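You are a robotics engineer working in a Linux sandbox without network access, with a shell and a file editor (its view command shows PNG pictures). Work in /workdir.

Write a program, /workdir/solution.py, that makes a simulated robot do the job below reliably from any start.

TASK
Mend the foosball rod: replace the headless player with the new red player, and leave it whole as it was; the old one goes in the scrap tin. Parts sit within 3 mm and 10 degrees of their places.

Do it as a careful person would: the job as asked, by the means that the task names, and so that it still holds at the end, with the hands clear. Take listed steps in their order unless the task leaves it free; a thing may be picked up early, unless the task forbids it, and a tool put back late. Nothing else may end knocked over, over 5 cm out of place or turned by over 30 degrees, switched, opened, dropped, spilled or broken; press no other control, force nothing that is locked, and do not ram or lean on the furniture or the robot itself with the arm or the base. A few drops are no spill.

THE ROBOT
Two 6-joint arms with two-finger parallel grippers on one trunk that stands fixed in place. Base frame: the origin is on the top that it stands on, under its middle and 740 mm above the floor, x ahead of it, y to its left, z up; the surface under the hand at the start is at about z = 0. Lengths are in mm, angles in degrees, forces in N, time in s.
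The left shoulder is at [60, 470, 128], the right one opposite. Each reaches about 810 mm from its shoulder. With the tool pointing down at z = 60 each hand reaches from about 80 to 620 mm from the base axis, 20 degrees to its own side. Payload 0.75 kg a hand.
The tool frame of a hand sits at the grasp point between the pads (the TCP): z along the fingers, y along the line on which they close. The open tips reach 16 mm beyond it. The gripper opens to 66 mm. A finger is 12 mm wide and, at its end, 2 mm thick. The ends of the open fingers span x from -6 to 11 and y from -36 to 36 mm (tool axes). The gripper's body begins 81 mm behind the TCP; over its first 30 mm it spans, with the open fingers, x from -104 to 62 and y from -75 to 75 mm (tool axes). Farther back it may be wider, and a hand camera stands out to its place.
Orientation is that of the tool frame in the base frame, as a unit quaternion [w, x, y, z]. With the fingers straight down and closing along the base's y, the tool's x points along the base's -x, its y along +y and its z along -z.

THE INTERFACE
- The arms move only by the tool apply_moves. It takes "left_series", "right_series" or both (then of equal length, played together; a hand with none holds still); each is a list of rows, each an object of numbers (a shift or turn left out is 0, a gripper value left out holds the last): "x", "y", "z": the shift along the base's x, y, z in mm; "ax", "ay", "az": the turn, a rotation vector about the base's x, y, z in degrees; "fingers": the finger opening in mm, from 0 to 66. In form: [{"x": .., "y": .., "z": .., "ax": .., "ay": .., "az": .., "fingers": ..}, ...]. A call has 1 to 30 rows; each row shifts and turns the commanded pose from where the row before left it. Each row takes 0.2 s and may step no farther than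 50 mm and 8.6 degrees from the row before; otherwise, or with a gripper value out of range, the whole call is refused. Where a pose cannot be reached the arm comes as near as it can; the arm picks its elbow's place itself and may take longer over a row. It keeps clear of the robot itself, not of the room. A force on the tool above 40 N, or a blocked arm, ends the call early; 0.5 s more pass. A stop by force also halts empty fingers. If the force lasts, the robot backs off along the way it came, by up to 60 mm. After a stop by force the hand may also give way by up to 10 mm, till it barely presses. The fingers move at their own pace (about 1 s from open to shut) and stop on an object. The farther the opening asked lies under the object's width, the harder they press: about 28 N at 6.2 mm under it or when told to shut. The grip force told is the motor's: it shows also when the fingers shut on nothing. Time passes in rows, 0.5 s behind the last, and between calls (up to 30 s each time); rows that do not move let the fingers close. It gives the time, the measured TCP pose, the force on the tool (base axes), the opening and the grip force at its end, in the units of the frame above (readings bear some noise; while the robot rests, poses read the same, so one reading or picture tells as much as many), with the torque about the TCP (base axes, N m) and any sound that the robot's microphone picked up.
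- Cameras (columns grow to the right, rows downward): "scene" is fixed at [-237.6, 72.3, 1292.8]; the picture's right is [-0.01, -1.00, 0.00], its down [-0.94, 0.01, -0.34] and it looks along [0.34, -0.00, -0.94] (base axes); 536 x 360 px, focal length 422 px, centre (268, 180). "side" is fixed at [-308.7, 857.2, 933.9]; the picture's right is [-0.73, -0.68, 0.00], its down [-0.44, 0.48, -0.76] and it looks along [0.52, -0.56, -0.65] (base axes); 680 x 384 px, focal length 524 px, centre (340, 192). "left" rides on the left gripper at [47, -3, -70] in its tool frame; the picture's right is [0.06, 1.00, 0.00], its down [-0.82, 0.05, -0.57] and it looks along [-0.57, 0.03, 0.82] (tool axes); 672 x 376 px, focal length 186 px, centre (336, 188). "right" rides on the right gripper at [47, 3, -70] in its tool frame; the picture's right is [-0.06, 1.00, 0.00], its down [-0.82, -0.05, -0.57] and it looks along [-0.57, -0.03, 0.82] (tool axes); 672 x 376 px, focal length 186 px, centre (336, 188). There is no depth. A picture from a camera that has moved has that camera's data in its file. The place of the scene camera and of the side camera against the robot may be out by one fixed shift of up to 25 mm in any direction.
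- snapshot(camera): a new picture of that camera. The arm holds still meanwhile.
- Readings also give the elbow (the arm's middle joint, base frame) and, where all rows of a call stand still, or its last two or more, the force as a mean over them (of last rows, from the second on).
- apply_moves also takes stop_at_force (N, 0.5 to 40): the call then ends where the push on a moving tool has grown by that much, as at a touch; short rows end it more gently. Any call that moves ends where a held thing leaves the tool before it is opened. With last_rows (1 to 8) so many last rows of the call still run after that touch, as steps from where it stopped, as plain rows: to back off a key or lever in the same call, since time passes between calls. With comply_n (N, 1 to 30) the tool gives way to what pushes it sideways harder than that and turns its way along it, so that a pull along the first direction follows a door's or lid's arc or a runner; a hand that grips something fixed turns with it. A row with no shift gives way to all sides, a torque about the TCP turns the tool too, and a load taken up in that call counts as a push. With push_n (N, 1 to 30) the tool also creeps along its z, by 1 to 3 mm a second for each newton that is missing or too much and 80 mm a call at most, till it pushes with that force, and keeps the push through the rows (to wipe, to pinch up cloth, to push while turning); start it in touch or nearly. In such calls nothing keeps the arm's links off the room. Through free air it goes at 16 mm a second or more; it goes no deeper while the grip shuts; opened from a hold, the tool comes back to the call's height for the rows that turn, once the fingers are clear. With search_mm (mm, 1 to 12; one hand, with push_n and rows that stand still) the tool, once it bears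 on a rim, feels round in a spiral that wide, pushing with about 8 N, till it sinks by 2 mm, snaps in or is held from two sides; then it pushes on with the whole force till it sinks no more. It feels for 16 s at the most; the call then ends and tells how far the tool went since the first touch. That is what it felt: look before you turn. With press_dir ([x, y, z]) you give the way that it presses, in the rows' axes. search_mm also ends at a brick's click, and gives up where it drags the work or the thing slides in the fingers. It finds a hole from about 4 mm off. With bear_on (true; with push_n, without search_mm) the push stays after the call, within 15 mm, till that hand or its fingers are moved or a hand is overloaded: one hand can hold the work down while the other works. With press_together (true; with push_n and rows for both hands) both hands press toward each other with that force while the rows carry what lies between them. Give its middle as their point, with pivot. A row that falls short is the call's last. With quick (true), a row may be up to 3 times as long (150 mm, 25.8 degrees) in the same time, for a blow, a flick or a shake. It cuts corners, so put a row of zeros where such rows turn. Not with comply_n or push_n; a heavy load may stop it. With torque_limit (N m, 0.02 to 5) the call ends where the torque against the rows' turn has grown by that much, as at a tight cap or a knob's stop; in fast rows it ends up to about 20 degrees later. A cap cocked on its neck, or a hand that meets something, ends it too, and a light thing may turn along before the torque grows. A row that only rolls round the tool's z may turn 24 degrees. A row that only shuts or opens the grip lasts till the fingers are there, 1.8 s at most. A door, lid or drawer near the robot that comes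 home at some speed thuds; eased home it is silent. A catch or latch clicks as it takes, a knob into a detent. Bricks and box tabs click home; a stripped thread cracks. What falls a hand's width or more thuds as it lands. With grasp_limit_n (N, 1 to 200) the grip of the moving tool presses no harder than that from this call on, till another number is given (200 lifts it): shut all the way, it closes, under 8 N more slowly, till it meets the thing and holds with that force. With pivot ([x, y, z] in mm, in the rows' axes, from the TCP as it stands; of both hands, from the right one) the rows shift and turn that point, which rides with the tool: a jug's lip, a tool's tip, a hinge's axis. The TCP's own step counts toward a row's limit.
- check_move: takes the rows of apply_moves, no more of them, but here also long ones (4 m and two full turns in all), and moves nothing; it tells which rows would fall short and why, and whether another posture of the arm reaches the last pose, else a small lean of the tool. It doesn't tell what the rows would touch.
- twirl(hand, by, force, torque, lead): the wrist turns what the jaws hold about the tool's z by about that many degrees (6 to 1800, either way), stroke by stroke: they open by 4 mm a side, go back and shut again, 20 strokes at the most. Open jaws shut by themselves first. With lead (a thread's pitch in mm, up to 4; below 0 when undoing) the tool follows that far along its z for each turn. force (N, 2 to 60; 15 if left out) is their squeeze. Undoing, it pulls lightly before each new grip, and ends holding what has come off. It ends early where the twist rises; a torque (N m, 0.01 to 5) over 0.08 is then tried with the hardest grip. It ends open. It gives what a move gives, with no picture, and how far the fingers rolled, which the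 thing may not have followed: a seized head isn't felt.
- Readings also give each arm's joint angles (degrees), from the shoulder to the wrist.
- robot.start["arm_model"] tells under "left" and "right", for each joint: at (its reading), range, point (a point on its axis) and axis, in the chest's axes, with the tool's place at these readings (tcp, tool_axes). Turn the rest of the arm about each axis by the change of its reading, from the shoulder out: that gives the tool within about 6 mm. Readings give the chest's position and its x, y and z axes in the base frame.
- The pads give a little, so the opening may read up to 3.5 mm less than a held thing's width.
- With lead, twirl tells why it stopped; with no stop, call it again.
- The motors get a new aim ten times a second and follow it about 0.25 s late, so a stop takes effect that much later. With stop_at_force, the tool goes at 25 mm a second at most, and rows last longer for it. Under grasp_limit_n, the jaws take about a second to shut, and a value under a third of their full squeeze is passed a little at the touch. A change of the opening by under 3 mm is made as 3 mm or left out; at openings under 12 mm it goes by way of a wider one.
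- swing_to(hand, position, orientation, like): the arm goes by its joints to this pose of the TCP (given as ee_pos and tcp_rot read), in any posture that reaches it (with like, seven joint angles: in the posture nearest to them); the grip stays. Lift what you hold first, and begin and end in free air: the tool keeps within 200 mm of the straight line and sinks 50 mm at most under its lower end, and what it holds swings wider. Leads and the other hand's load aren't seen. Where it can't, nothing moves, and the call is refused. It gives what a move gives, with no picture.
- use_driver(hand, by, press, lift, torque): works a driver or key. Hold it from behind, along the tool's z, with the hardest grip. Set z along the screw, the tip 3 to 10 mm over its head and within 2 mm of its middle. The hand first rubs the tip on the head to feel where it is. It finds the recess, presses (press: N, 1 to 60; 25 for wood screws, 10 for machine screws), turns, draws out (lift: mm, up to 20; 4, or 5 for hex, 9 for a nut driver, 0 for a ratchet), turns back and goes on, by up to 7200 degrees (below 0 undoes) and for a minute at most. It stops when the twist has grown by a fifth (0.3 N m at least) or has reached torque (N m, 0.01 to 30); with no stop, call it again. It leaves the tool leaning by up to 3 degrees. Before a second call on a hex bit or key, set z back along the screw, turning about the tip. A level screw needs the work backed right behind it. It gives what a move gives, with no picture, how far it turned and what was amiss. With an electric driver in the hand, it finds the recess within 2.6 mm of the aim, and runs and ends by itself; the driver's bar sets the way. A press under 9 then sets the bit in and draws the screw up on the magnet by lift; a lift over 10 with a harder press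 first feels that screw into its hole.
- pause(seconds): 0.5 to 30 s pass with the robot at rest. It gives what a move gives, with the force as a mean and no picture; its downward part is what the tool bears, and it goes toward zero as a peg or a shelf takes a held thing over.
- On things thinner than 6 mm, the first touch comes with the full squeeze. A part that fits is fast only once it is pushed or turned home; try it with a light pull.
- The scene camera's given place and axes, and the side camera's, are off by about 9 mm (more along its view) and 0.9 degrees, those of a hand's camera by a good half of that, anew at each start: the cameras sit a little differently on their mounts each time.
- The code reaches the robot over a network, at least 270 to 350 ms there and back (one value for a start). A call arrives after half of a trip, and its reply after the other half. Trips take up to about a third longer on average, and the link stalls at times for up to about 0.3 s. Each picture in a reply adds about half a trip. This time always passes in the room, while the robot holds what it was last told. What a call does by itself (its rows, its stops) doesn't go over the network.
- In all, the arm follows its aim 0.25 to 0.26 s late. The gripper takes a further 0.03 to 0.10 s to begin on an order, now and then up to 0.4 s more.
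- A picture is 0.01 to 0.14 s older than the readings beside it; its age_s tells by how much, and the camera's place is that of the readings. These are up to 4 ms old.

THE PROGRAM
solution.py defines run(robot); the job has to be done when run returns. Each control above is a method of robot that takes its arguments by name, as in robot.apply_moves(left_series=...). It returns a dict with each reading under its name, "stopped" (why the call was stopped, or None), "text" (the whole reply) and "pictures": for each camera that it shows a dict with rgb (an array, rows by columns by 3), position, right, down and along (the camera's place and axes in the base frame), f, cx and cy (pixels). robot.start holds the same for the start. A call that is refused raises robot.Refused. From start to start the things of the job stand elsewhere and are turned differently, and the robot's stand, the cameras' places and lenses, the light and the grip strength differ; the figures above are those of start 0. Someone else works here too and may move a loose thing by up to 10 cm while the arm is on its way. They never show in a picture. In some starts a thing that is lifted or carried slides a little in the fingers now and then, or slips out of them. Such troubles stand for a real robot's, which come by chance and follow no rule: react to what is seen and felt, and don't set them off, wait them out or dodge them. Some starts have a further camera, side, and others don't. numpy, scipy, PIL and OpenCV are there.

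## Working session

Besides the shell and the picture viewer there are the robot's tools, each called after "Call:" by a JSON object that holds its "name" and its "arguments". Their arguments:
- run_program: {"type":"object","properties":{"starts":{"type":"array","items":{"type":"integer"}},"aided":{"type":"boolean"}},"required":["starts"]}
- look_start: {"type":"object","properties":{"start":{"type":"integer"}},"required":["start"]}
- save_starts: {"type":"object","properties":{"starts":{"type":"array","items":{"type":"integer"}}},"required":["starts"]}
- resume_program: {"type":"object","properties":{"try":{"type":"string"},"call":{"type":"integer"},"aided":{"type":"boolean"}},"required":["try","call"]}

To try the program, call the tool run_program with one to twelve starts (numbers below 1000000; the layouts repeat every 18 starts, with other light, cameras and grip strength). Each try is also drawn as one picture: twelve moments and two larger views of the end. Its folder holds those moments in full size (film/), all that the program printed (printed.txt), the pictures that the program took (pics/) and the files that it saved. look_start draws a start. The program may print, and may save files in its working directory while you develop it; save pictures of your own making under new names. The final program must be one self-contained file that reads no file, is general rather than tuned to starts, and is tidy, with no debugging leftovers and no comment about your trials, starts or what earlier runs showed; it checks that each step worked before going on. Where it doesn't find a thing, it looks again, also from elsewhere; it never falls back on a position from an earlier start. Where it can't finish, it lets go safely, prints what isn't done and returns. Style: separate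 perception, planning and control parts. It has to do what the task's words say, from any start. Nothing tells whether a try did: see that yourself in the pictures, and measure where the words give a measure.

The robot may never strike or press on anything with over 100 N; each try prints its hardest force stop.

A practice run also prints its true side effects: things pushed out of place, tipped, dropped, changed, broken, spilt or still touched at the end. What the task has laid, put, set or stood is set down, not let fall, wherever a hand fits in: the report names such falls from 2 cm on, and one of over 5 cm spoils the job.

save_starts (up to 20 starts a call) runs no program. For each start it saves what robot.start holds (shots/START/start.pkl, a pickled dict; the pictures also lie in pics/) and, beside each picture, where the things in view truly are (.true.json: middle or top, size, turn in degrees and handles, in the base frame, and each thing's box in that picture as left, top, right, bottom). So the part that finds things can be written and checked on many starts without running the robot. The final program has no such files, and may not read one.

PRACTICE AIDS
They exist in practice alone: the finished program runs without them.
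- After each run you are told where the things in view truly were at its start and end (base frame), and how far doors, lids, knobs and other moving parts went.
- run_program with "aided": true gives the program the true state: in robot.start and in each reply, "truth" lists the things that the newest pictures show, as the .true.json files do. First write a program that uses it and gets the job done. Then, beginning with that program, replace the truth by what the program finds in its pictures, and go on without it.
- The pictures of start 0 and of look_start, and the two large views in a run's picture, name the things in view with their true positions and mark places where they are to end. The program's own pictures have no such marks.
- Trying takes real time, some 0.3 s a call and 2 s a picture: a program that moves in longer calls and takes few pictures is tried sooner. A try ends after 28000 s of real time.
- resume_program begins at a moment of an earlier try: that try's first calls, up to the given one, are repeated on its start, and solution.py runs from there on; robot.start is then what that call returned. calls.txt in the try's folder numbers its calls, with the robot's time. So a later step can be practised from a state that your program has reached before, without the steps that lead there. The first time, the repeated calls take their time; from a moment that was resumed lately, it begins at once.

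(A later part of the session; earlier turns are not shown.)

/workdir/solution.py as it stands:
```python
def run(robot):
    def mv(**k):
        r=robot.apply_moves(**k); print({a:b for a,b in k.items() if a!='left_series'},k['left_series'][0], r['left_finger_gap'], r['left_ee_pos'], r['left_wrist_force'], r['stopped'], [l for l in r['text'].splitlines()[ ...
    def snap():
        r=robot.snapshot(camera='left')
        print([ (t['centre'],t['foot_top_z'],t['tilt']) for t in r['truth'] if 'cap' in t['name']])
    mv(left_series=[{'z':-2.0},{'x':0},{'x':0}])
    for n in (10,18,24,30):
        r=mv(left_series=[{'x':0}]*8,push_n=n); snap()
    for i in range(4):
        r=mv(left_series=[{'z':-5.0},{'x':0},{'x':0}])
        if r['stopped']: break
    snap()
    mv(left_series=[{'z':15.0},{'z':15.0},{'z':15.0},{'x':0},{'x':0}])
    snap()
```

```bash
cd /workdir; ls -la . src src_v1 dev; wc -l src/*.py src_v1/*.py; cat dev/build.sh
```

```text
.:
total 48
drwxr-xr-x 10 agent agent 4096 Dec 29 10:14 .
drwxr-xr-x 22 root  root  4096 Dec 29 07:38 ..
drwxr-xr-x  2 agent agent 4096 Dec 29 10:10 dev
drwxr-xr-x  2 agent agent 4096 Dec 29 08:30 pics
drwxr-xr-x 18 agent agent 4096 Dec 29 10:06 runs
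drwxr-xr-x 60 agent agent 4096 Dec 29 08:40 shots
-rw-r--r--  1 agent agent  522 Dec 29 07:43 show_truth.py
-rw-r--r--  1 agent agent  823 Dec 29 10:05 solution.py
drwxr-xr-x  2 agent agent 4096 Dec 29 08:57 src
drwxr-xr-x  2 agent agent 4096 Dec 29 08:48 src_old
drwxr-xr-x  2 agent agent 4096 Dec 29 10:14 src_v1
drwxr-xr-x  3 agent agent 4096 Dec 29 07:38 start0

dev:
total 280
drwxr-xr-x  2 agent agent  4096 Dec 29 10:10 .
drwxr-xr-x 10 agent agent  4096 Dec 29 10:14 ..
-rw-r--r--  1 agent agent  2052 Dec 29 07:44 base.py
-rwxr-xr-x  1 agent agent   260 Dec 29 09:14 build.sh
-rw-r--r--  1 agent agent  6983 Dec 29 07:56 cal1.pkl
-rw-r--r--  1 agent agent  3196 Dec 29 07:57 cal2.pkl
-rw-r--r--  1 agent agent 86643 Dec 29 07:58 cal3.pkl
-rw-r--r--  1 agent agent  1515 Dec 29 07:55 calib.py
-rw-r--r--  1 agent agent   702 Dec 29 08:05 dbg.py
-rw-r--r--  1 agent agent  1299 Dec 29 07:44 e1.py
-rw-r--r--  1 agent agent  1181 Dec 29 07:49 e2.py
-rw-r--r--  1 agent agent  1053 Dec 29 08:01 e3.py
-rw-r--r--  1 agent agent  3318 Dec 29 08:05 e4.py
-rw-r--r--  1 agent agent  1961 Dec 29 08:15 e5.py
-rw-r--r--  1 agent agent   790 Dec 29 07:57 fing.py
-rw-r--r--  1 agent agent  1125 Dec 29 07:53 kin.py
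-rw-r--r--  1 agent agent   426 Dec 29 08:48 load.py
-rw-r--r--  1 agent agent   456 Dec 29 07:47 mont.py
-rw-r--r--  1 agent agent   954 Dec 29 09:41 replay.py
-rw-r--r--  1 agent agent  1738 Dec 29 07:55 shapes0.py
-rw-r--r--  1 agent agent  2708 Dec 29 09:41 spies.py
-rw-r--r--  1 agent agent   573 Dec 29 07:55 t1.py
-rw-r--r--  1 agent agent  1357 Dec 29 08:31 t10.py
-rw-r--r--  1 agent agent   483 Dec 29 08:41 t11.py
-rw-r--r--  1 agent agent  1354 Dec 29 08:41 t12.py
-rw-r--r--  1 agent agent   413 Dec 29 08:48 t13.py
-rw-r--r--  1 agent agent  1001 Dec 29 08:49 t14.py
-rw-r--r--  1 agent agent  1420 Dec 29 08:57 t15.py
-rw-r--r--  1 agent agent   326 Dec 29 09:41 t16.py
-rw-r--r--  1 agent agent   372 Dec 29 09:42 t17.py
-rw-r--r--  1 agent agent  1530 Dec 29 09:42 t18.py
-rw-r--r--  1 agent agent   270 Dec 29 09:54 t19.py
-rw-r--r--  1 agent agent   902 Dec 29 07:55 t2.py
-rw-r--r--  1 agent agent  1305 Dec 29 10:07 t20.py
-rw-r--r--  1 agent agent   949 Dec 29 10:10 t21.py
-rw-r--r--  1 agent agent  1500 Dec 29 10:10 t22.py
-rw-r--r--  1 agent agent  1070 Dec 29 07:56 t3.py
-rw-r--r--  1 agent agent  2019 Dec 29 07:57 t4.py
-rw-r--r--  1 agent agent  1267 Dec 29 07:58 t5.py
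-rw-r--r--  1 agent agent  1709 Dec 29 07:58 t6.py
-rw-r--r--  1 agent agent   408 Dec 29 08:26 t7.py
-rw-r--r--  1 agent agent   385 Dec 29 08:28 t8.py
-rw-r--r--  1 agent agent  1306 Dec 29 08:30 t9.py
-rw-r--r--  1 agent agent   490 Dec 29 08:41 truth.py
-rw-r--r--  1 agent agent   615 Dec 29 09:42 vis.py
-rw-r--r--  1 agent agent  5993 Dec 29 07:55 vis0.py
-rw-r--r--  1 agent agent  2563 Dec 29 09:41 wrap.py

src:
total 100
drwxr-xr-x  2 agent agent  4096 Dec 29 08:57 .
drwxr-xr-x 10 agent agent  4096 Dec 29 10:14 ..
-rw-r--r--  1 agent agent  5474 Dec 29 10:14 a_geom.py
-rw-r--r--  1 agent agent  8191 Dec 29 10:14 b_shapes.py
-rw-r--r--  1 agent agent 22259 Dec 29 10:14 c_vision.py
-rw-r--r--  1 agent agent 12341 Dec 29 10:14 d_world.py
-rw-r--r--  1 agent agent 11731 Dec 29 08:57 e_plan.py
-rw-r--r--  1 agent agent  8056 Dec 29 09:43 f_control.py
-rw-r--r--  1 agent agent 13690 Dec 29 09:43 g_job.py

src_v1:
total 96
drwxr-xr-x  2 agent agent  4096 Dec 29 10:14 .
drwxr-xr-x 10 agent agent  4096 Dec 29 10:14 ..
-rw-r--r--  1 agent agent  4935 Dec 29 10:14 a_geom.py
-rw-r--r--  1 agent agent  7669 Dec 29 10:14 b_shapes.py
-rw-r--r--  1 agent agent 20964 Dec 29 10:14 c_vision.py
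-rw-r--r--  1 agent agent  9968 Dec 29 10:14 d_world.py
-rw-r--r--  1 agent agent 11731 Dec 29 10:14 e_plan.py
-rw-r--r--  1 agent agent  8056 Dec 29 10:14 f_control.py
-rw-r--r--  1 agent agent 13690 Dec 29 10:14 g_job.py
   179 src/a_geom.py
   169 src/b_shapes.py
   428 src/c_vision.py
   245 src/d_world.py
   235 src/e_plan.py
   174 src/f_control.py
   309 src/g_job.py
   163 src_v1/a_geom.py
   159 src_v1/b_shapes.py
   409 src_v1/c_vision.py
   204 src_v1/d_world.py
   235 src_v1/e_plan.py
   174 src_v1/f_control.py
   309 src_v1/g_job.py
  3392 total
#!/bin/bash
cd /workdir
cat src/[a-g]_*.py > /tmp/plain.py
if [ "$1" = plain ]; then cp /tmp/plain.py solution.py; else cat /tmp/plain.py dev/wrap.py > solution.py; fi
python3 -c "import ast;ast.parse(open('/workdir/solution.py').read())" && wc -l solution.py
```

```bash
cd /workdir; cat src/a_geom.py src/b_shapes.py
```

```text
"""Mend the foosball rod: swap the headless player for the new one.

Lengths are in mm and angles in degrees; poses are 4 x 4 matrices.
"""
import itertools

import cv2
import numpy as np
from scipy.linalg import block_diag
from scipy.sparse.csgraph import dijkstra
from scipy.spatial import ConvexHull
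from scipy.spatial.transform import Rotation


class Setback(Exception):
    """A step has not worked, and may be tried again."""


class Trouble(Exception):
    """The job cannot be finished."""


RANDOM = np.random.default_rng(0)


# ======================================================================
# Geometry
# ======================================================================

UP = np.array([0.0, 0.0, 1.0])


def pose(p=(0, 0, 0), R=None):
    T = np.eye(4)
    T[:3, 3] = p
    if R is not None:
        T[:3, :3] = R
    return T


def inv(T):
    return pose(-T[:3, :3].T @ T[:3, 3], T[:3, :3].T)


def apply(T, points):
    return np.asarray(points, float) @ T[:3, :3].T + T[:3, 3]


def rot(vector):
    return Rotation.from_rotvec(np.array(vector, float), degrees=True).as_matrix()


def rotvec(R):
    return Rotation.from_matrix(R).as_rotvec(degrees=True)


def spin(angle):
    return rot([0, 0, angle])


def turn_between(a, b):
    """The shortest turn, as a rotation vector, from one direction to another."""
    axis = np.cross(a, b)
    return np.degrees(np.arctan2(norm(axis), np.dot(a, b))) * axis / max(norm(axis), 1e-12)


def wrap(angle):
    return (angle + 180.0) % 360.0 - 180.0


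def heading(vector):
    return float(np.degrees(np.arctan2(vector[1], vector[0])))


def norm(vector):
    return float(np.linalg.norm(vector))


def shifted(T, shift):
    return pose(T[:3, 3] + shift, T[:3, :3])


def raised(T, height):
    return shifted(T, height * UP)


def backed(T, height):
    """The tool's pose after it has drawn back along its fingers, till it is so much higher."""
    return shifted(T, T[:3, 2] * height / T[2, 2])


def at_height(T, z):
    return raised(T, z - T[2, 3])


def apart(a, b):
    """The distance between two points, seen from above."""
    return norm(a[:2] - b[:2])


def step_between(A, B):
    """The shift and the turn, in the outer axes, that take pose A to pose B."""
    return np.r_[B[:3, 3] - A[:3, 3], rotvec(B[:3, :3] @ A[:3, :3].T)]


def stepped(T, step):
    return pose(T[:3, 3] + step[:3], rot(step[3:]) @ T[:3, :3])


def motion_about(frame, step):
    """The motion that shifts and turns frame by a step in its own axes."""
    return frame @ pose(step[:3], rot(step[3:])) @ inv(frame)


def cross_matrix(v):
    return np.array([[0, -v[2], v[1]], [v[2], 0, -v[0]], [-v[1], v[0], 0]])


def tool_axes(yaw, lean=0.0, roll=0.0):
    """Fingers down, the camera looking towards yaw; the tips lean that way, and roll to its left."""
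    return spin(yaw) @ rot([roll, -lean, 0]) @ np.diag([-1.0, 1.0, -1.0])


class Kinematics:
    """The six working joints of one arm, in the base frame."""

    JOINTS = [0, 1, 3, 4, 5, 6]

    def __init__(self, model, chest):
        self.zero = np.array(model["at"])[self.JOINTS]
        self.limits = np.array(model["range"])[self.JOINTS]
        self.points = apply(chest, np.array(model["point"])[self.JOINTS])
        axes = np.array(model["axis"])[self.JOINTS] @ chest[:3, :3].T
        self.axes = axes / np.linalg.norm(axes, axis=1, keepdims=True)
        tool = Rotation.from_matrix(np.array(model["tool_axes"]).T).as_matrix()
        self.tool = chest @ pose(model["tcp"], tool)
        self.shoulder, elbow, wrist = self.points[[1, 2, 4]]
        self.wrist = apply(inv(self.tool), wrist)
        self.reach = 0.98 * (norm(elbow - self.shoulder) + norm(wrist - elbow))

    def chain(self, q):
        """The tool's pose, its Jacobian (per degree) and a point of each joint."""
        turns = Rotation.from_rotvec(self.axes * (q - self.zero)[:, None], degrees=True)
        T, axes, points = np.eye(4), [], []
        for axis, point, R in zip(self.axes, self.points, turns.as_matrix()):
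            axes.append(T[:3, :3] @ axis)
            points.append(apply(T, point))
            T = T @ pose(point - R @ point, R)
        T = T @ self.tool
        axes, points = np.array(axes), np.array(points)
        return T, np.vstack([np.radians(np.cross(axes, T[:3, 3] - points)).T, axes.T]), points

    def forward(self, q):
        return self.chain(q)[0]

    def inverse(self, T, seed):
        """The joint angles near seed that give pose T, or None."""
        q = np.array(seed, float)
        for _ in range(40):
            now, J, _ = self.chain(q)
            miss = step_between(now, T)
            if np.abs(miss).max() < 0.002:
                return q
            change = np.linalg.solve(J.T @ J + 1e-5 * np.eye(6), J.T @ miss)
            q += change * min(1.0, 20.0 / np.abs(change).max())
        return None

    def solve(self, T):
        """The joint angles for pose T with the elbow up, well within their ranges, or None."""
        out = apply(T, self.wrist) - self.shoulder
        if norm(out) > self.reach:
            return None
        roll = wrap(heading(T[:3, 1]) - 90 - heading(out))
        q = self.inverse(T, [-heading(out), 0, 80, 0, 90, roll])
        return q if q is not None and self.margin(q) > 6 and q[4] > 8 else None

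    def margin(self, q):
        """How far the nearest joint is from the end of its range."""
        return float(np.minimum(q - self.limits[:, 0], self.limits[:, 1] - q).min())


# ======================================================================
# Shapes
# ======================================================================

COLOURS = {"wood": (175, 135, 85), "red": (165, 46, 36), "white": (205, 195, 175), "black": (42, 38, 35),
           "yellow": (195, 160, 32), "blue": (50, 85, 120), "steel": (190, 185, 180), "grey": (62, 60, 58),
           "skin": (200, 145, 100), "handle": (130, 90, 45), "mirror": (125, 120, 112), "tin": (140, 135, 125)}


class Solid:
    """A convex piece of one colour. A rough one only hides what lies behind it."""

    def __init__(self, points, colour, rough=False, planes=None):
        self.points, self.colour, self.rough = np.asarray(points, float), colour, rough
        if planes is None:
            planes = np.unique(ConvexHull(self.points).equations.round(5), axis=0)
        self.planes = planes
        self.middle = self.points.mean(axis=0)
        self.radius = np.linalg.norm(self.points - self.middle, axis=1).max()

    def moved(self, T):
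        normals = self.planes[:, :3] @ T[:3, :3].T
        planes = np.c_[normals, self.planes[:, 3] - normals @ T[:3, 3]]
        return Solid(apply(T, self.points), self.colour, self.rough, planes)

    def skin(self, spacing):
        """Points on and just under the surface."""
        low, high = self.points.min(axis=0), self.points.max(axis=0)
        grid = lattice(*(np.linspace(a, b, int((b - a) / spacing) + 2) for a, b in zip(low, high)))
        outside = (grid @ self.planes[:, :3].T + self.planes[:, 3]).max(axis=1)
        return grid[(outside < 1.5) & (outside > -spacing / 2)]


def lattice(*axes):
    return np.stack(np.meshgrid(*axes, indexing="ij"), axis=-1).reshape(-1, len(axes)).astype(float)


def placed(solids, T):
    return [solid.moved(T) for solid in solids]


def skin(solids, spacing=8.0):
    return np.vstack([solid.skin(spacing) for solid in solids])


def block(low, high, colour, rounding=0.0, rough=False):
    low, high = np.array(low, float), np.array(high, float)
    signs = lattice((-1, 1), (-1, 1), (-1, 1))
    ways = (signs[1:] + 1) / 2
    ways /= np.linalg.norm(ways, axis=1, keepdims=True)
    corner = (high - low) / 2 - rounding + rounding * ways
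    return Solid(np.unique(((low + high) / 2 + signs[:, None] * corner).reshape(-1, 3), axis=0), colour, rough)


def turned(profile, colour, at=(0, 0, 0), sides=24, rough=False):
    """A solid of revolution about z, from (radius, z) pairs."""
    a = np.arange(sides) * 2 * np.pi / sides
    rings = [np.c_[r * np.cos(a), r * np.sin(a), np.full(sides, z)] for r, z in profile]
    return Solid(np.vstack(rings) + at, colour, rough)


def dome(middle, radius, start, colour):
    """The part of a ball that lies beyond latitude start, its pole towards x."""
    angles = np.radians(np.linspace(start, 90, 7))
    ball = turned(zip(radius * np.cos(angles), radius * np.sin(angles)), colour, sides=16)
    return ball.moved(pose(middle, rot([0, 90, 0])))


TIP = 16.0  # how far the fingers reach beyond the tool's point
WEDGE = np.array([(4.95, 0, TIP), (4.95, 1.5, TIP), (-4.95, 0, TIP), (-4.95, 1.5, TIP), (13.2, 19.6, -25),
                  (-26.8, 6.06, -45), (14, 6.06, -45), (-8, 19.6, -25), (0, 30, -45)])
KNUCKLE = np.array([(11, 14, -10), (14, 50, -22), (22, 50, -40), (22, 6, -35), (-26, 5.5, -42), (-17, 50, -30),
                    (-10, 14, -10), (-35, 7, -70), (-25, 60, -70), (25, 60, -60), (25, 7, -60)])
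FINGERS = {side: [Solid(WEDGE * [1, side, 1], "black"), Solid(KNUCKLE * [1, side, 1], "black", rough=True)]
           for side in (-1, 1)}


def fingers_at(gap):
    return [solid.moved(pose([0, side * gap / 2, 0])) for side in (-1, 1) for solid in FINGERS[side]]


HEAD = np.array([22.8, 0, 14])


def figure(head):
    """A player: its bore is the z axis, its underside z = 0, its head towards x."""
    solids = [block((-14, -9.3, 0), (10.8, 9.3, 28), "red", 1),
              block((-28, -7.4, 4), (-12, 7.4, 24), "white", 2.5),
              block((-49, -4.85, 8.55), (-26, 4.85, 19.45), "red", 2),
              block((-57, -6.75, 0.2), (-47.3, 6.75, 27.8), "black", 1.5)]
    if head:
        solids += [dome(HEAD, 9.1, -90, "skin"), dome(HEAD, 9.4, 19.7, "black")]
    return solids


def tube(radius, height, chamfer, bore, colour):
    profile = [(radius - chamfer, 0), (radius, chamfer), (radius, height - chamfer), (radius - chamfer, height)]
    return [turned(profile, colour), mouth(bore, height, rough=True), mouth(bore, 0, rough=True)]


def mouth(radius, z, colour="black", rough=False):
    """The opening of a round bore."""
    return turned([(radius, z - 0.05), (radius, z + 0.05)], colour, rough=rough)


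class Kind:
    """One sort of part. The first solid is its body, with the bore along z.

    tip is the height on it at which the fingers end, and topples are the
    turns that take it from upright to the other ways in which it can lie.
    """

    def __init__(self, solids, tip, topples, soft=False):
        self.solids, self.tip, self.soft, self.colour = solids, tip, soft, solids[0].colour
        length, self.width, self.height = np.ptp(solids[0].points, axis=0)
        self.round, self.reversible = length < self.width + 1, len(topples) == 1
        self.skin = skin(solids)
        self.corners = np.vstack([solid.points for solid in solids])
        self.box = np.array([self.corners.min(axis=0), self.corners.max(axis=0)])
        self.middle = np.array([0, 0, self.height / 2])
        self.rests = [rot(turn) for turn in [(0, 0, 0), *topples]]

    def pinched(self, gap):
        """Its solids between fingers that close along y to this gap."""
        if not self.soft:
            return self.solids
        scale = [1, min(1.0, (gap + 0.6) / self.width), 1]
        return [Solid(solid.points * scale, solid.colour, solid.rough) for solid in self.solids]

    def resting(self, spot, R):
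        """Its pose when it is turned by R and touches the level of spot, its middle over that."""
        T = pose(spot - R @ self.middle, R)
        return raised(T, spot[2] - apply(T, self.corners)[:, 2].min())


PLAYER = Kind(figure(True), 13.0, [(90, 0, 0)])
HEADLESS = Kind(figure(False), 12.0, [(90, 0, 0)])
SPACER = Kind(tube(9, 26, 1, 6.5, "white"), 8.0, [(0, 90, 0)])
BUFFER = Kind(tube(12.5, 14, 2.1, 6.2, "black"), 4.5, [(0, 90, 0)], soft=True)
CAP = Kind([turned([(10.35, 0), (10.35, 18.6), (7.6, 22)], "yellow"), mouth(5.7, 0)],
           6.0, [(0, 90, 0), (0, 180, 0)])

# The rod's axis is z, the table is z = 0 and the players' heads point towards x.
ROD_TOP = 240.5
PLATE = np.array([59.6, 44.5, 7.35])
VICE = [block(PLATE * [-1, -1, 0], PLATE, "grey"),
        *(turned([(6.1, 0), (3.7, 2)], "steel", (x, y, 7.35), 12) for x in (-47.2, 47.2) for y in (-32, 32)),
        *(block((x - 9.3, -21.7, 7.35), (x + 9.3, 21.7, 39.6), "blue", 2) for x in (-20.3, 20.3)),
        turned([(14, 7), (14, 55), (10, 62)], "handle", rough=True),
        block((-4, -4, 62), (4, 4, ROD_TOP), "mirror", rough=True)]
STACK = [("lower buffer", BUFFER, 62.0), ("lowest player", PLAYER, 76.0), ("lower spacer", SPACER, 104.0),
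         ("headless player", HEADLESS, 130.0), ("upper spacer", SPACER, 158.0), ("top player", PLAYER, 184.0),
         ("upper buffer", BUFFER, 212.0), ("end cap", CAP, 227.0)]
VICE_SKIN = skin(VICE)
WHOLE_ROD = VICE + [solid for _, kind, seat in STACK for solid in placed(kind.solids, pose(seat * UP))]

TIN = np.array([75.0, 55.0, 28.0])  # its upper corner
TIN_FLOOR = 4.0
TIN_OUTSIDE = [block(TIN * [-1, -1, 0], TIN, "tin", 6)]
TIN_SHEETS = [block(low, high, "tin", rough=True).moved(pose(R=spin(yaw))) for yaw in (0, 180) for low, high in (
    ((72, -55, 0), TIN), ((-75, 52, 0), TIN), ((0, -55, 0), (75, 55, TIN_FLOOR - 1)))]
TIN_RIM = lattice(np.linspace(-75, 75, 19), np.linspace(-55, 55, 15), (12, 28))
TIN_RIM = TIN_RIM[(np.abs(TIN_RIM[:, :2]) == TIN[:2]).any(axis=1)]

# The robot's mast and the bases of its arms, with a margin.
TRUNK = [turned([(radius, 0), (radius, height)], "tin", (x, y, 0), 12, rough=True) for x, y, radius, height in (
    (0, 0, 62, 100), (0, 0, 35, 400), (60, 470, 105, 22), (60, 470, 62, 150), (60, -470, 105, 22), (60, -470, 62, 150))]
```

```bash
cd /workdir; cat src/c_vision.py
```

```text
# ======================================================================
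# Perception
# ======================================================================

class View:
    """A picture, with its colours balanced on the table, and the pose of its camera."""

    # For each label: its darkest and brightest shade, and how closely it keeps its hue.
    LABELS = {"wood": (0.42, 1.6, 1.5), "red": (0.33, 1.6, 1), "white": (0.45, 1.7, 1),
              "black": (0.1, 1.9, 1), "yellow": (0.4, 1.5, 1), "blue": (0.45, 2.0, 1)}
    PASSES_FOR = {"steel": ["white"], "grey": ["black"], "skin": ["wood"], "tin": ["white", "black", "blue"]}

    def __init__(self, picture):
        axes = np.c_[picture["right"], picture["down"], picture["along"]]
        self.pose = pose(picture["position"], Rotation.from_matrix(axes).as_matrix())
        self.focal = picture["f"]
        self.centre = np.array([picture["cx"] - 0.5, picture["cy"] - 0.5])
        self.image = cv2.GaussianBlur(picture["rgb"].astype(np.float32), (0, 0), 0.6)
        self.size = np.array(self.image.shape[1::-1])
        self.labels, self.masks = None, {}
        self.reading = self.hand = self.fingers = self.anchored = None  # for a hand's camera
        self.balance()

    def balance(self):
        pixels = lattice(np.arange(4, self.size[0], 8), np.arange(4, self.size[1], 8))
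        spots, colours = self.on_plane(pixels, 0), self.image[tuple(pixels.astype(int).T[::-1])]
        table = ((np.abs(spots[:, :2] - [250, 0]) < [300, 550]).all(axis=1)
                 & (colours[:, 0] > 1.2 * colours[:, 2]) & (colours[:, 1] > 60))
        if table.sum() > 30:
            self.image *= COLOURS["wood"] / np.median(colours[table], axis=0)

    def label(self):
        """Gives each pixel its nearest colour. White in the shade is only paler than the wood round it."""
        misses, names = [], list(self.LABELS)
        for name, (darkest, brightest, strictness) in self.LABELS.items():
            rgb = np.float32(COLOURS[name])
            shade = np.clip(self.image @ rgb / (rgb @ rgb), darkest, brightest)
            misses.append(strictness * np.linalg.norm(self.image - shade[..., None] * rgb, axis=-1))
        labels = np.argmin(misses, axis=0)
        red, _, blue = np.moveaxis(self.image, -1, 0)
        tint, wood = (red - blue) / (red + blue + 10), np.float32(labels == names.index("wood"))
        usual = cv2.GaussianBlur(tint * wood, (0, 0), 14) / (cv2.GaussianBlur(wood, (0, 0), 14) + 1e-3)
        pale = (wood > 0) & (tint < 0.78 * usual) | (labels == names.index("white"))
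        pale = cv2.morphologyEx(np.uint8(pale), cv2.MORPH_OPEN, np.ones((3, 3), np.uint8))
        return np.where(pale, names.index("white"), labels)

    def mask(self, colour):
        """1 where the picture shows this colour, else 0."""
        if self.labels is None:
            self.labels = self.label()
        if colour not in self.masks:
            wanted = [list(self.LABELS).index(name) for name in self.PASSES_FOR.get(colour, [colour])]
            self.masks[colour] = np.isin(self.labels, wanted).astype(np.float32)
        return self.masks[colour]

    def inward(self, points):
        return (np.asarray(points, float) - self.pose[:3, 3]) @ self.pose[:3, :3]

    def project(self, points):
        P = self.inward(points)
        return P[..., :2] / np.maximum(P[..., 2:], 1.0) * self.focal + self.centre

    def rays(self, pixels):
        return np.c_[(pixels - self.centre) / self.focal, np.ones(len(pixels))] @ self.pose[:3, :3].T

    def on_plane(self, pixels, z):
        """Where the rays of these pixels meet the level z."""
        rays, eye = self.rays(np.atleast_2d(pixels)), self.pose[:3, 3]
        return eye + rays * (abs(z - eye[2]) / np.maximum(-rays[:, 2], 1e-3))[:, None]

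    def inside(self, pixels, border=3):
        return ((pixels > border) & (pixels < self.size - 1 - border)).all(axis=-1)

    def cast(self, solids, pixels):
        """For each pixel, which solid it shows (-1 for none) and how deep."""
        rays, eye = self.rays(pixels), self.pose[:3, 3]
        units = rays / np.linalg.norm(rays, axis=1, keepdims=True)
        depth, who = np.full(len(rays), np.inf), np.full(len(rays), -1)
        for k, solid in enumerate(solids):
            to = solid.middle - eye
            near = np.flatnonzero(to @ to - (units @ to) ** 2 < solid.radius ** 2)
            if not len(near):
                continue
            rate = rays[near] @ solid.planes[:, :3].T
            rate[rate == 0] = 1e-12
            t = -(solid.planes[:, :3] @ eye + solid.planes[:, 3]) / rate
            enter = np.where(rate < 0, t, 0).max(axis=1)
            hit = (enter < np.where(rate > 0, t, np.inf).min(axis=1)) & (enter < depth[near]) & (enter > 0)
            depth[near[hit]], who[near[hit]] = enter[hit], k
        return who, depth

    def shows(self, points, solids):
        """Which of the points are in the picture and not hidden by the solids."""
        pixels, depth = self.project(points), self.inward(points)[:, 2]
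        return self.inside(pixels) & (depth > 10) & (self.cast(solids, pixels)[1] > depth)

    def blobs(self, colour, z, least, most, others=()):
        """The places, at height z, of patches of a colour between these areas, largest first."""
        mask = self.mask(colour).astype(np.uint8)
        if others:
            pixels = np.c_[columns, rows]
            who, depth = self.cast(others, pixels)
            alike = [colour in self.PASSES_FOR.get(solid.colour, [solid.colour]) for solid in others]
            known = np.array([*alike, False])[who] | (depth < self.inward(self.on_plane(pixels, z))[:, 2])
            mask[rows[known], columns[known]] = 0
            mask = cv2.morphologyEx(mask, cv2.MORPH_OPEN, np.ones((2, 2), np.uint8))
        _, _, stats, middles = cv2.connectedComponentsWithStats(mask)
        if len(stats) < 2:
            return np.zeros((0, 3))
        spots, counts = self.on_plane(middles[1:], z), stats[1:, cv2.CC_STAT_AREA]
        depth, distance = self.inward(spots)[:, 2], np.linalg.norm(spots - self.pose[:3, 3], axis=1)
        areas = counts * depth ** 3 / distance / self.focal ** 2
        fits = (counts > 3) & (areas > least) & (areas < most) & (np.abs(spots[:, :2] - [250, 0]) < [450, 750]).all(1)
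        return spots[fits][np.argsort(-areas[fits])]


def sample(image, pixels, border=cv2.BORDER_REPLICATE):
    pixels = np.clip(pixels, -9999, 9999).astype(np.float32)
    return cv2.remap(image, pixels[..., 0], pixels[..., 1], cv2.INTER_LINEAR, borderMode=border)


class Sketch:
    """The coloured points that a body shows to a camera, and a ring of table round it."""

    def __init__(self, view, solids, others=()):
        self.view, self.groups, self.shown = view, [], 0.0
        corners = np.vstack([solid.points for solid in solids])
        if view.inward(corners)[:, 2].min() < 10:
            return
        low, high = view.project(corners).min(axis=0), view.project(corners).max(axis=0)
        pitch = max(np.sqrt(np.prod(high - low)) / 30, 0.7)
        axes = [np.arange(a - 5 * pitch, b + 5 * pitch, pitch) for a, b in zip(low, high)]
        pixels = lattice(*axes)
        who, depth = view.cast(solids, pixels)
        body = who >= 0
        cover = view.cast(others, pixels)[1]
        seen = body & view.inside(pixels, 0) & (cover > depth)
        if seen.sum() < 6:
            return
        self.shown = seen.sum() / body.sum()

        away = cv2.distanceTransform(np.uint8(~body).reshape(len(axes[0]), -1), cv2.DIST_L2, 3).ravel()
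        ring = (away > 1.2) & (away < 4.6) & view.inside(pixels, 0) & np.isinf(cover)
        points = view.pose[:3, 3] + view.rays(pixels) * np.where(body, depth, depth[seen].mean())[:, None]
        colours = np.array(["" if solid.rough else solid.colour for solid in solids])[who]
        for colour in sorted(set(colours[seen]) - {""}):
            self.groups.append((colour, points[seen & (colours == colour)]))
        self.weights = np.sqrt([len(group) for _, group in self.groups])
        self.weights /= self.weights.sum()
        self.ring = points[ring]

    def agreement(self, motions):
        """How well body and ring match the picture after each of these motions."""
        def share(colour, points):
            moved = points @ motions[:, :3, :3].transpose(0, 2, 1) + motions[:, None, :3, 3]
            return sample(self.view.mask(colour), self.view.project(moved), cv2.BORDER_CONSTANT).mean(axis=1)

        if not self.groups:
            return np.zeros((2, len(motions)))
        body = self.weights @ [share(*group) for group in self.groups]
        return np.array([body, share("wood", self.ring) if len(self.ring) > 5 else body])

    def scores(self, motions):
        body, ring = self.agreement(motions)
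        return body * (0.4 + 0.6 * ring)

    def score(self):
        return float(self.scores(np.eye(4)[None])[0])

    def slide(self, frame, spread, rounds=6):
        """The motion, within about spread along and about frame's axes, that scores best."""
        mean, width, count = np.zeros(6), np.array(spread, float), 120
        for _ in range(rounds):
            steps = mean + width * RANDOM.standard_normal((count, 6))
            moves = np.tile(np.eye(4), (count, 1, 1))
            moves[:, :3, :3], moves[:, :3, 3] = rot(steps[:, 3:]), steps[:, :3]
            scores = self.scores(frame @ moves @ inv(frame)) - 0.004 * ((steps / spread) ** 2).sum(axis=1)
            best = steps[np.argsort(-scores)[:12]]
            mean, width = best.mean(axis=0), 0.25 * width + 0.8 * best.std(axis=0)
        return motion_about(frame, mean)


class Outline:
    """Points on the visible outlines of some solids, and the change of colour across them."""

    def __init__(self, view, solids, others=(), spacing=2.0):
        rims = [(np.zeros(0, int), np.zeros((0, 3)), np.zeros((0, 2)))]
        for k, solid in enumerate(solids):
            if not solid.rough and view.inward(solid.points)[:, 2].min() > 10:
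                points, normals = self.rim(view, solid, spacing)
                rims.append((np.full(len(points), k), points, normals))
        who, points, normals = (np.concatenate(column) for column in zip(*rims))
        pixels = view.project(points)
        seen = view.inside(pixels)
        who, points, normals, pixels = who[seen], points[seen], normals[seen], pixels[seen]

        scene = [*solids, *others]
        hits, depths = view.cast(scene, np.vstack([pixels + d * normals for d in (-1.5, -0.1, 1.5)]))
        (within, at, beyond), depth = hits.reshape(3, -1), depths.reshape(3, -1)[2]
        names = np.array([solid.colour for solid in scene] + ["wood"])
        colours = np.array([COLOURS[name] for name in names], float)
        change, contrast = self.telling_apart(colours[who], colours[beyond])
        seen = ((within == who) & (at == who) & (depth > view.inward(points)[:, 2] - 1)
                & (contrast > 35) & (names[beyond] != "mirror"))
        self.points, self.normals, self.pixels = points[seen], normals[seen], pixels[seen]
        self.change, self.contrast = change[seen], contrast[seen]

    @staticmethod
    def telling_apart(inner, outer):
        """The way through colour space from inner to outer: by hue, which shadows keep, unless one is dark."""
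        a, b = (np.linalg.norm(rgb, axis=1, keepdims=True) for rgb in (inner, outer))
        change = np.where(np.minimum(a, b) < 120, outer - inner, outer / b - inner / a)
        change /= np.linalg.norm(change, axis=1, keepdims=True) + 1e-9
        return change, (change * (outer - inner)).sum(axis=1)

    @staticmethod
    def rim(view, solid, spacing):
        pixels, depth = view.project(solid.points), view.inward(solid.points)[:, 2]
        i = cv2.convexHull(pixels.astype(np.float32), returnPoints=False)[:, 0]
        j = np.roll(i, -1)
        sides = pixels[j] - pixels[i]
        lengths = np.linalg.norm(sides, axis=1) + 1e-9
        ends = np.r_[0, np.cumsum(lengths)]
        marks = np.arange(spacing / 2, ends[-1], spacing)
        side = np.searchsorted(ends, marks) - 1
        i, j, part = i[side], j[side], (marks - ends[side]) / lengths[side]
        part = (part * depth[i] / (part * depth[i] + (1 - part) * depth[j]))[:, None]
        normals = np.c_[sides[side, 1], -sides[side, 0]] / lengths[side, None]
        return solid.points[i] * (1 - part) + solid.points[j] * part, normals

    def find_edges(self, view, reach):
        """How far out along its normal each point's edge lies, and how clear it is."""
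        t = np.arange(-reach - 1, reach + 1.01, 0.5)
        strips = sample(view.image, self.pixels[:, None] + t[:, None] * self.normals[:, None])
        profile = np.einsum("ntc,nc->nt", strips, self.change)
        slope, t = profile[:, 2:] - profile[:, :-2], t[1:-1]
        best = (slope * np.exp(-0.5 * (t / (1.2 * reach)) ** 2))[:, 1:-1].argmax(axis=1) + 1
        a, b, c = (slope[np.arange(len(best)), best + d] for d in (-1, 0, 1))
        offset = t[best] + 0.5 * np.clip(0.5 * (a - c) / np.minimum(a - 2 * b + c, -1e-6), -1, 1)
        return offset, np.clip(b / (0.12 * self.contrast), 0, 1) ** 2 * (b > 0.04 * self.contrast)


class Fit:
    """Finds the motion that lays the outlines of some solids on the edges in a picture.

    slack says by how much they may be off, along and about the axes of frame;
    quality is the share of their outline that ends on edges.
    """

    def __init__(self, view, solids, frame, slack, others=(), reaches=(6, 4, 3, 2, 2)):
        self.motion, self.quality, self.count = np.eye(4), 0.0, 0
        self.information = np.zeros((6, 6))
        prior, now = np.diag(1.0 / np.square(np.array(slack, float))), frame
        for reach in reaches:
            outline = Outline(view, placed(solids, self.motion), others)
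            self.count = len(outline.points)
            if self.count < 8:
                self.quality = 0.0
                return
            offset, clear = outline.find_edges(view, reach)
            normals, local = outline.normals, apply(inv(now), outline.points)
            goal = (outline.pixels * normals).sum(axis=1) + offset
            for narrowing in range(2, 6):
                points = apply(now, local)
                P = view.inward(points)
                miss = goal - (view.project(points) * normals).sum(axis=1)
                pull = np.c_[normals, -(normals * P[:, :2]).sum(axis=1) / P[:, 2]] * view.focal / P[:, 2:]
                pull = pull @ view.pose[:3, :3].T @ now[:3, :3]
                J = np.c_[pull, np.radians(np.cross(local, pull))]
                weight = clear / (1 + (miss * narrowing / reach) ** 2) / max(1.0, reach / 3) ** 2
                self.information = J.T @ (J * weight[:, None])
                so_far = step_between(np.eye(4), inv(frame) @ now)
                change = np.linalg.solve(self.information + prior, J.T @ (weight * miss) - prior @ so_far)
                now = now @ pose(change[:3], rot(change[3:]))
            self.motion = now @ inv(frame)
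            self.quality = float((clear * (np.abs(miss) < 1.0)).mean())


class Sighting:
    """A body's pose in one picture, found from a guess: by colours if that is rough, then by edges."""

    def __init__(self, view, solids, guess, frame, slack, others=(), spread=None):
        if spread is not None:
            motion = Sketch(view, placed(solids, guess), others).slide(frame, spread)
            guess, frame = motion @ guess, motion @ frame
        fit = Fit(view, placed(solids, guess), frame, slack, others)
        self.pose, self.quality = fit.motion @ guess, fit.quality
        sketch = Sketch(view, placed(solids, self.pose), others)
        self.score, self.shown = sketch.score(), sketch.shown
        self.body = sketch.agreement(np.eye(4)[None])[0, 0]
        self.merit = (self.score + 0.5 * self.quality) / 1.5 if self.shown > 0.45 else 0.0


def best_of(sightings, least):
    best = max(sightings, key=lambda sighting: sighting.merit, default=None)
    return best if best is not None and best.merit > least else None


def likeliest(view, solids, poses, others=()):
    return max(poses, key=lambda T: Sketch(view, placed(solids, T), others).score())


def spot_stand(view, solids, yaws=range(0, 360, 45), others=()):
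    """The vice with the rod, anywhere in a picture whose camera's pose is only roughly known."""
    caps, jaws = view.blobs("yellow", ROD_TOP, 120, 1200, others), view.blobs("blue", 30, 80, 4000, others)
    sightings = []
    for spot in [*caps[:3], *jaws[:3]]:
        poses = []
        for yaw in yaws:
            T = pose(spot * [1, 1, 0], spin(yaw))
            poses.append(Sketch(view, placed(solids, T), others).slide(raised(T, spot[2]), (12, 12, 6, 3, 3, 15), 4) @ T)
        T = likeliest(view, solids, poses, others)
        sightings.append(Sighting(view, solids, T, raised(T, 150), (10, 10, 10, 3, 3, 5), others, (4, 4, 5, 2, 2, 5)))
    return best_of(sightings, 0.45)


def spot_tin(view, others=(), last=None):
    poses = [] if last is None else [last]
    for spot in view.blobs("white", 15, 3000, 22000, others)[:4]:
        turns = [pose(spot * [1, 1, 0], spin(yaw)) for yaw in range(0, 180, 20)]
        poses.append(likeliest(view, TIN_OUTSIDE, turns, others))
    slack, spread = (8, 8, 1, 0.1, 0.1, 4), (15, 15, 1, 0.1, 0.1, 8)
    return best_of([Sighting(view, TIN_OUTSIDE, T, T, slack, others, spread) for T in poses], 0.62)


def spot_lying(view, kind, T, others, rough):
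    """A part that lies loose at about pose T."""
    yaw_slack = 0.01 if kind.round and abs(T[2, 2]) > 0.7 else 8
    slack, spread = (5, 5, 1, 0.01, 0.01, yaw_slack), (4, 4, 1, 0.01, 0.01, yaw_slack)
    return Sighting(view, kind.solids, T, pose(apply(T, kind.middle)), slack, others, spread if rough else None)


def spot_parts(view, kind, others, ground):
    """All parts of a kind that lie loose, in whatever way. ground(spot) is the point under a spot."""
    found, area = [], kind.width * kind.height
    for spot in view.blobs(kind.colour, kind.height / 2, 0.2 * area, 4 * area, others)[:8]:
        sightings = []
        for rest in kind.rests:
            yaws = [0] if kind.round and abs(rest[2, 2]) > 0.7 else range(0, 360, 20)
            poses = [kind.resting(ground(spot), spin(yaw) @ rest) for yaw in yaws]
            sightings.append(spot_lying(view, kind, likeliest(view, kind.solids, poses, others), others, True))
        sightings[0].merit += 0.02
        found.append(best_of([seen for seen in sightings if seen.quality > 0.4], 0.6))
    return [seen for seen in found if seen]


def fit_mount(view, told, gap):
    """The hand camera's true pose on the hand, from how it sees the fingers, and how well that fits."""
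    view.pose, best = told, None
    for shift in ([0, 0, 0], [6, 0, 0], [-6, 0, 0], [0, 0, 7], [0, 0, -7], [0, 6, 0], [0, -6, 0]):
        fit = Fit(view, placed(fingers_at(gap), pose(shift)), np.eye(4), (15, 15, 15, 0.05, 0.05, 0.05),
                  reaches=(25, 20, 14, 10, 6, 4, 3, 2))
        if best is None or fit.quality > best[1]:
            best = inv(fit.motion @ pose(shift)) @ told, fit.quality
        if best[1] > 0.75:
            break
    return best


class Calibration:
    """Learns where the fingers truly are, against the vice, for a reading of the arm.

    A Gaussian process: offsets of the joints, of the tool and of the vice's
    assumed place, and a remainder that changes slowly with the pose.
    """

    SPREAD = np.array([0.5, 0.5, 0.5, 2.5, 2.5, 2.5, 4, 3, 3, 1, 1, 1, 30, 30, 1, 0.2, 0.2, 10])
    REMAINDER = np.array([1.0, 1.0, 1.0, 0.25, 0.25, 0.25])
    NOISE = np.array([0.15, 0.15, 0.2, 0.05, 0.05, 0.05])

    def __init__(self, kin):
        self.kin, self.vice, self.sights = kin, np.zeros(3), []
        self.basis = self.places = self.weights = None

    def restart(self, vice):
        self.vice, self.sights = vice, []

    def features(self, read, q):
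        tool, world = np.kron(np.eye(2), read[:3, :3]), np.eye(6)
        world[:3, 3:] = -np.radians(cross_matrix(read[:3, 3] - self.vice))
        place = np.r_[read[:3, 3] / 120.0, read[:3, :3].ravel() / 1.2]
        return np.hstack([self.kin.chain(q)[1], tool, world]) * self.SPREAD, place

    def covariance(self, basis, places):
        near = np.exp(-0.5 * ((places[:, None] - self.places) ** 2).sum(axis=2))
        return basis @ self.basis.T + np.kron(near, np.diag(self.REMAINDER ** 2))

    def learn(self, read, q, true, information):
        noise = np.linalg.inv(information + 1e-4 * np.eye(6)) + np.diag(self.NOISE ** 2)
        self.sights = self.sights[:10] + self.sights[10:][-50:] + [(read, q, true, noise)]
        self.update()

    def update(self):
        bases, places = zip(*(self.features(read, q) for read, q, _, _ in self.sights))
        self.basis, self.places = np.vstack(bases), np.array(places)
        K = self.covariance(self.basis, self.places) + block_diag(*(sight[3] for sight in self.sights))
        self.weights = np.linalg.solve(K, np.concatenate([step_between(s[0], s[2]) for s in self.sights]))

    def recentre(self):
        """Moves the frame onto the robot's own, and returns that motion."""
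        x, y, _, _, _, yaw = (self.SPREAD * (self.basis.T @ self.weights))[-6:]
        motion = inv(motion_about(pose(self.vice), np.array([x, y, 0, 0, 0, yaw])))
        self.vice = apply(motion, self.vice)
        self.sights = [(read, q, motion @ true, noise) for read, q, true, noise in self.sights]
        self.update()
        return motion

    def error(self, read, q):
        if not self.sights:
            return np.zeros(6)
        basis, place = self.features(read, q)
        return self.covariance(basis, place[None]) @ self.weights

    def true(self, read, q):
        return stepped(read, self.error(read, q))

    def reading(self, true, q):
        """The pose and joint angles, near q, that are read when the hand is at pose true."""
        read = true
        for _ in range(3):
            q = self.kin.inverse(read, q)
            if q is None:
                raise Setback("a pose is out of the arm's reach")
            read = stepped(true, -self.error(read, q))
        return read, q
```

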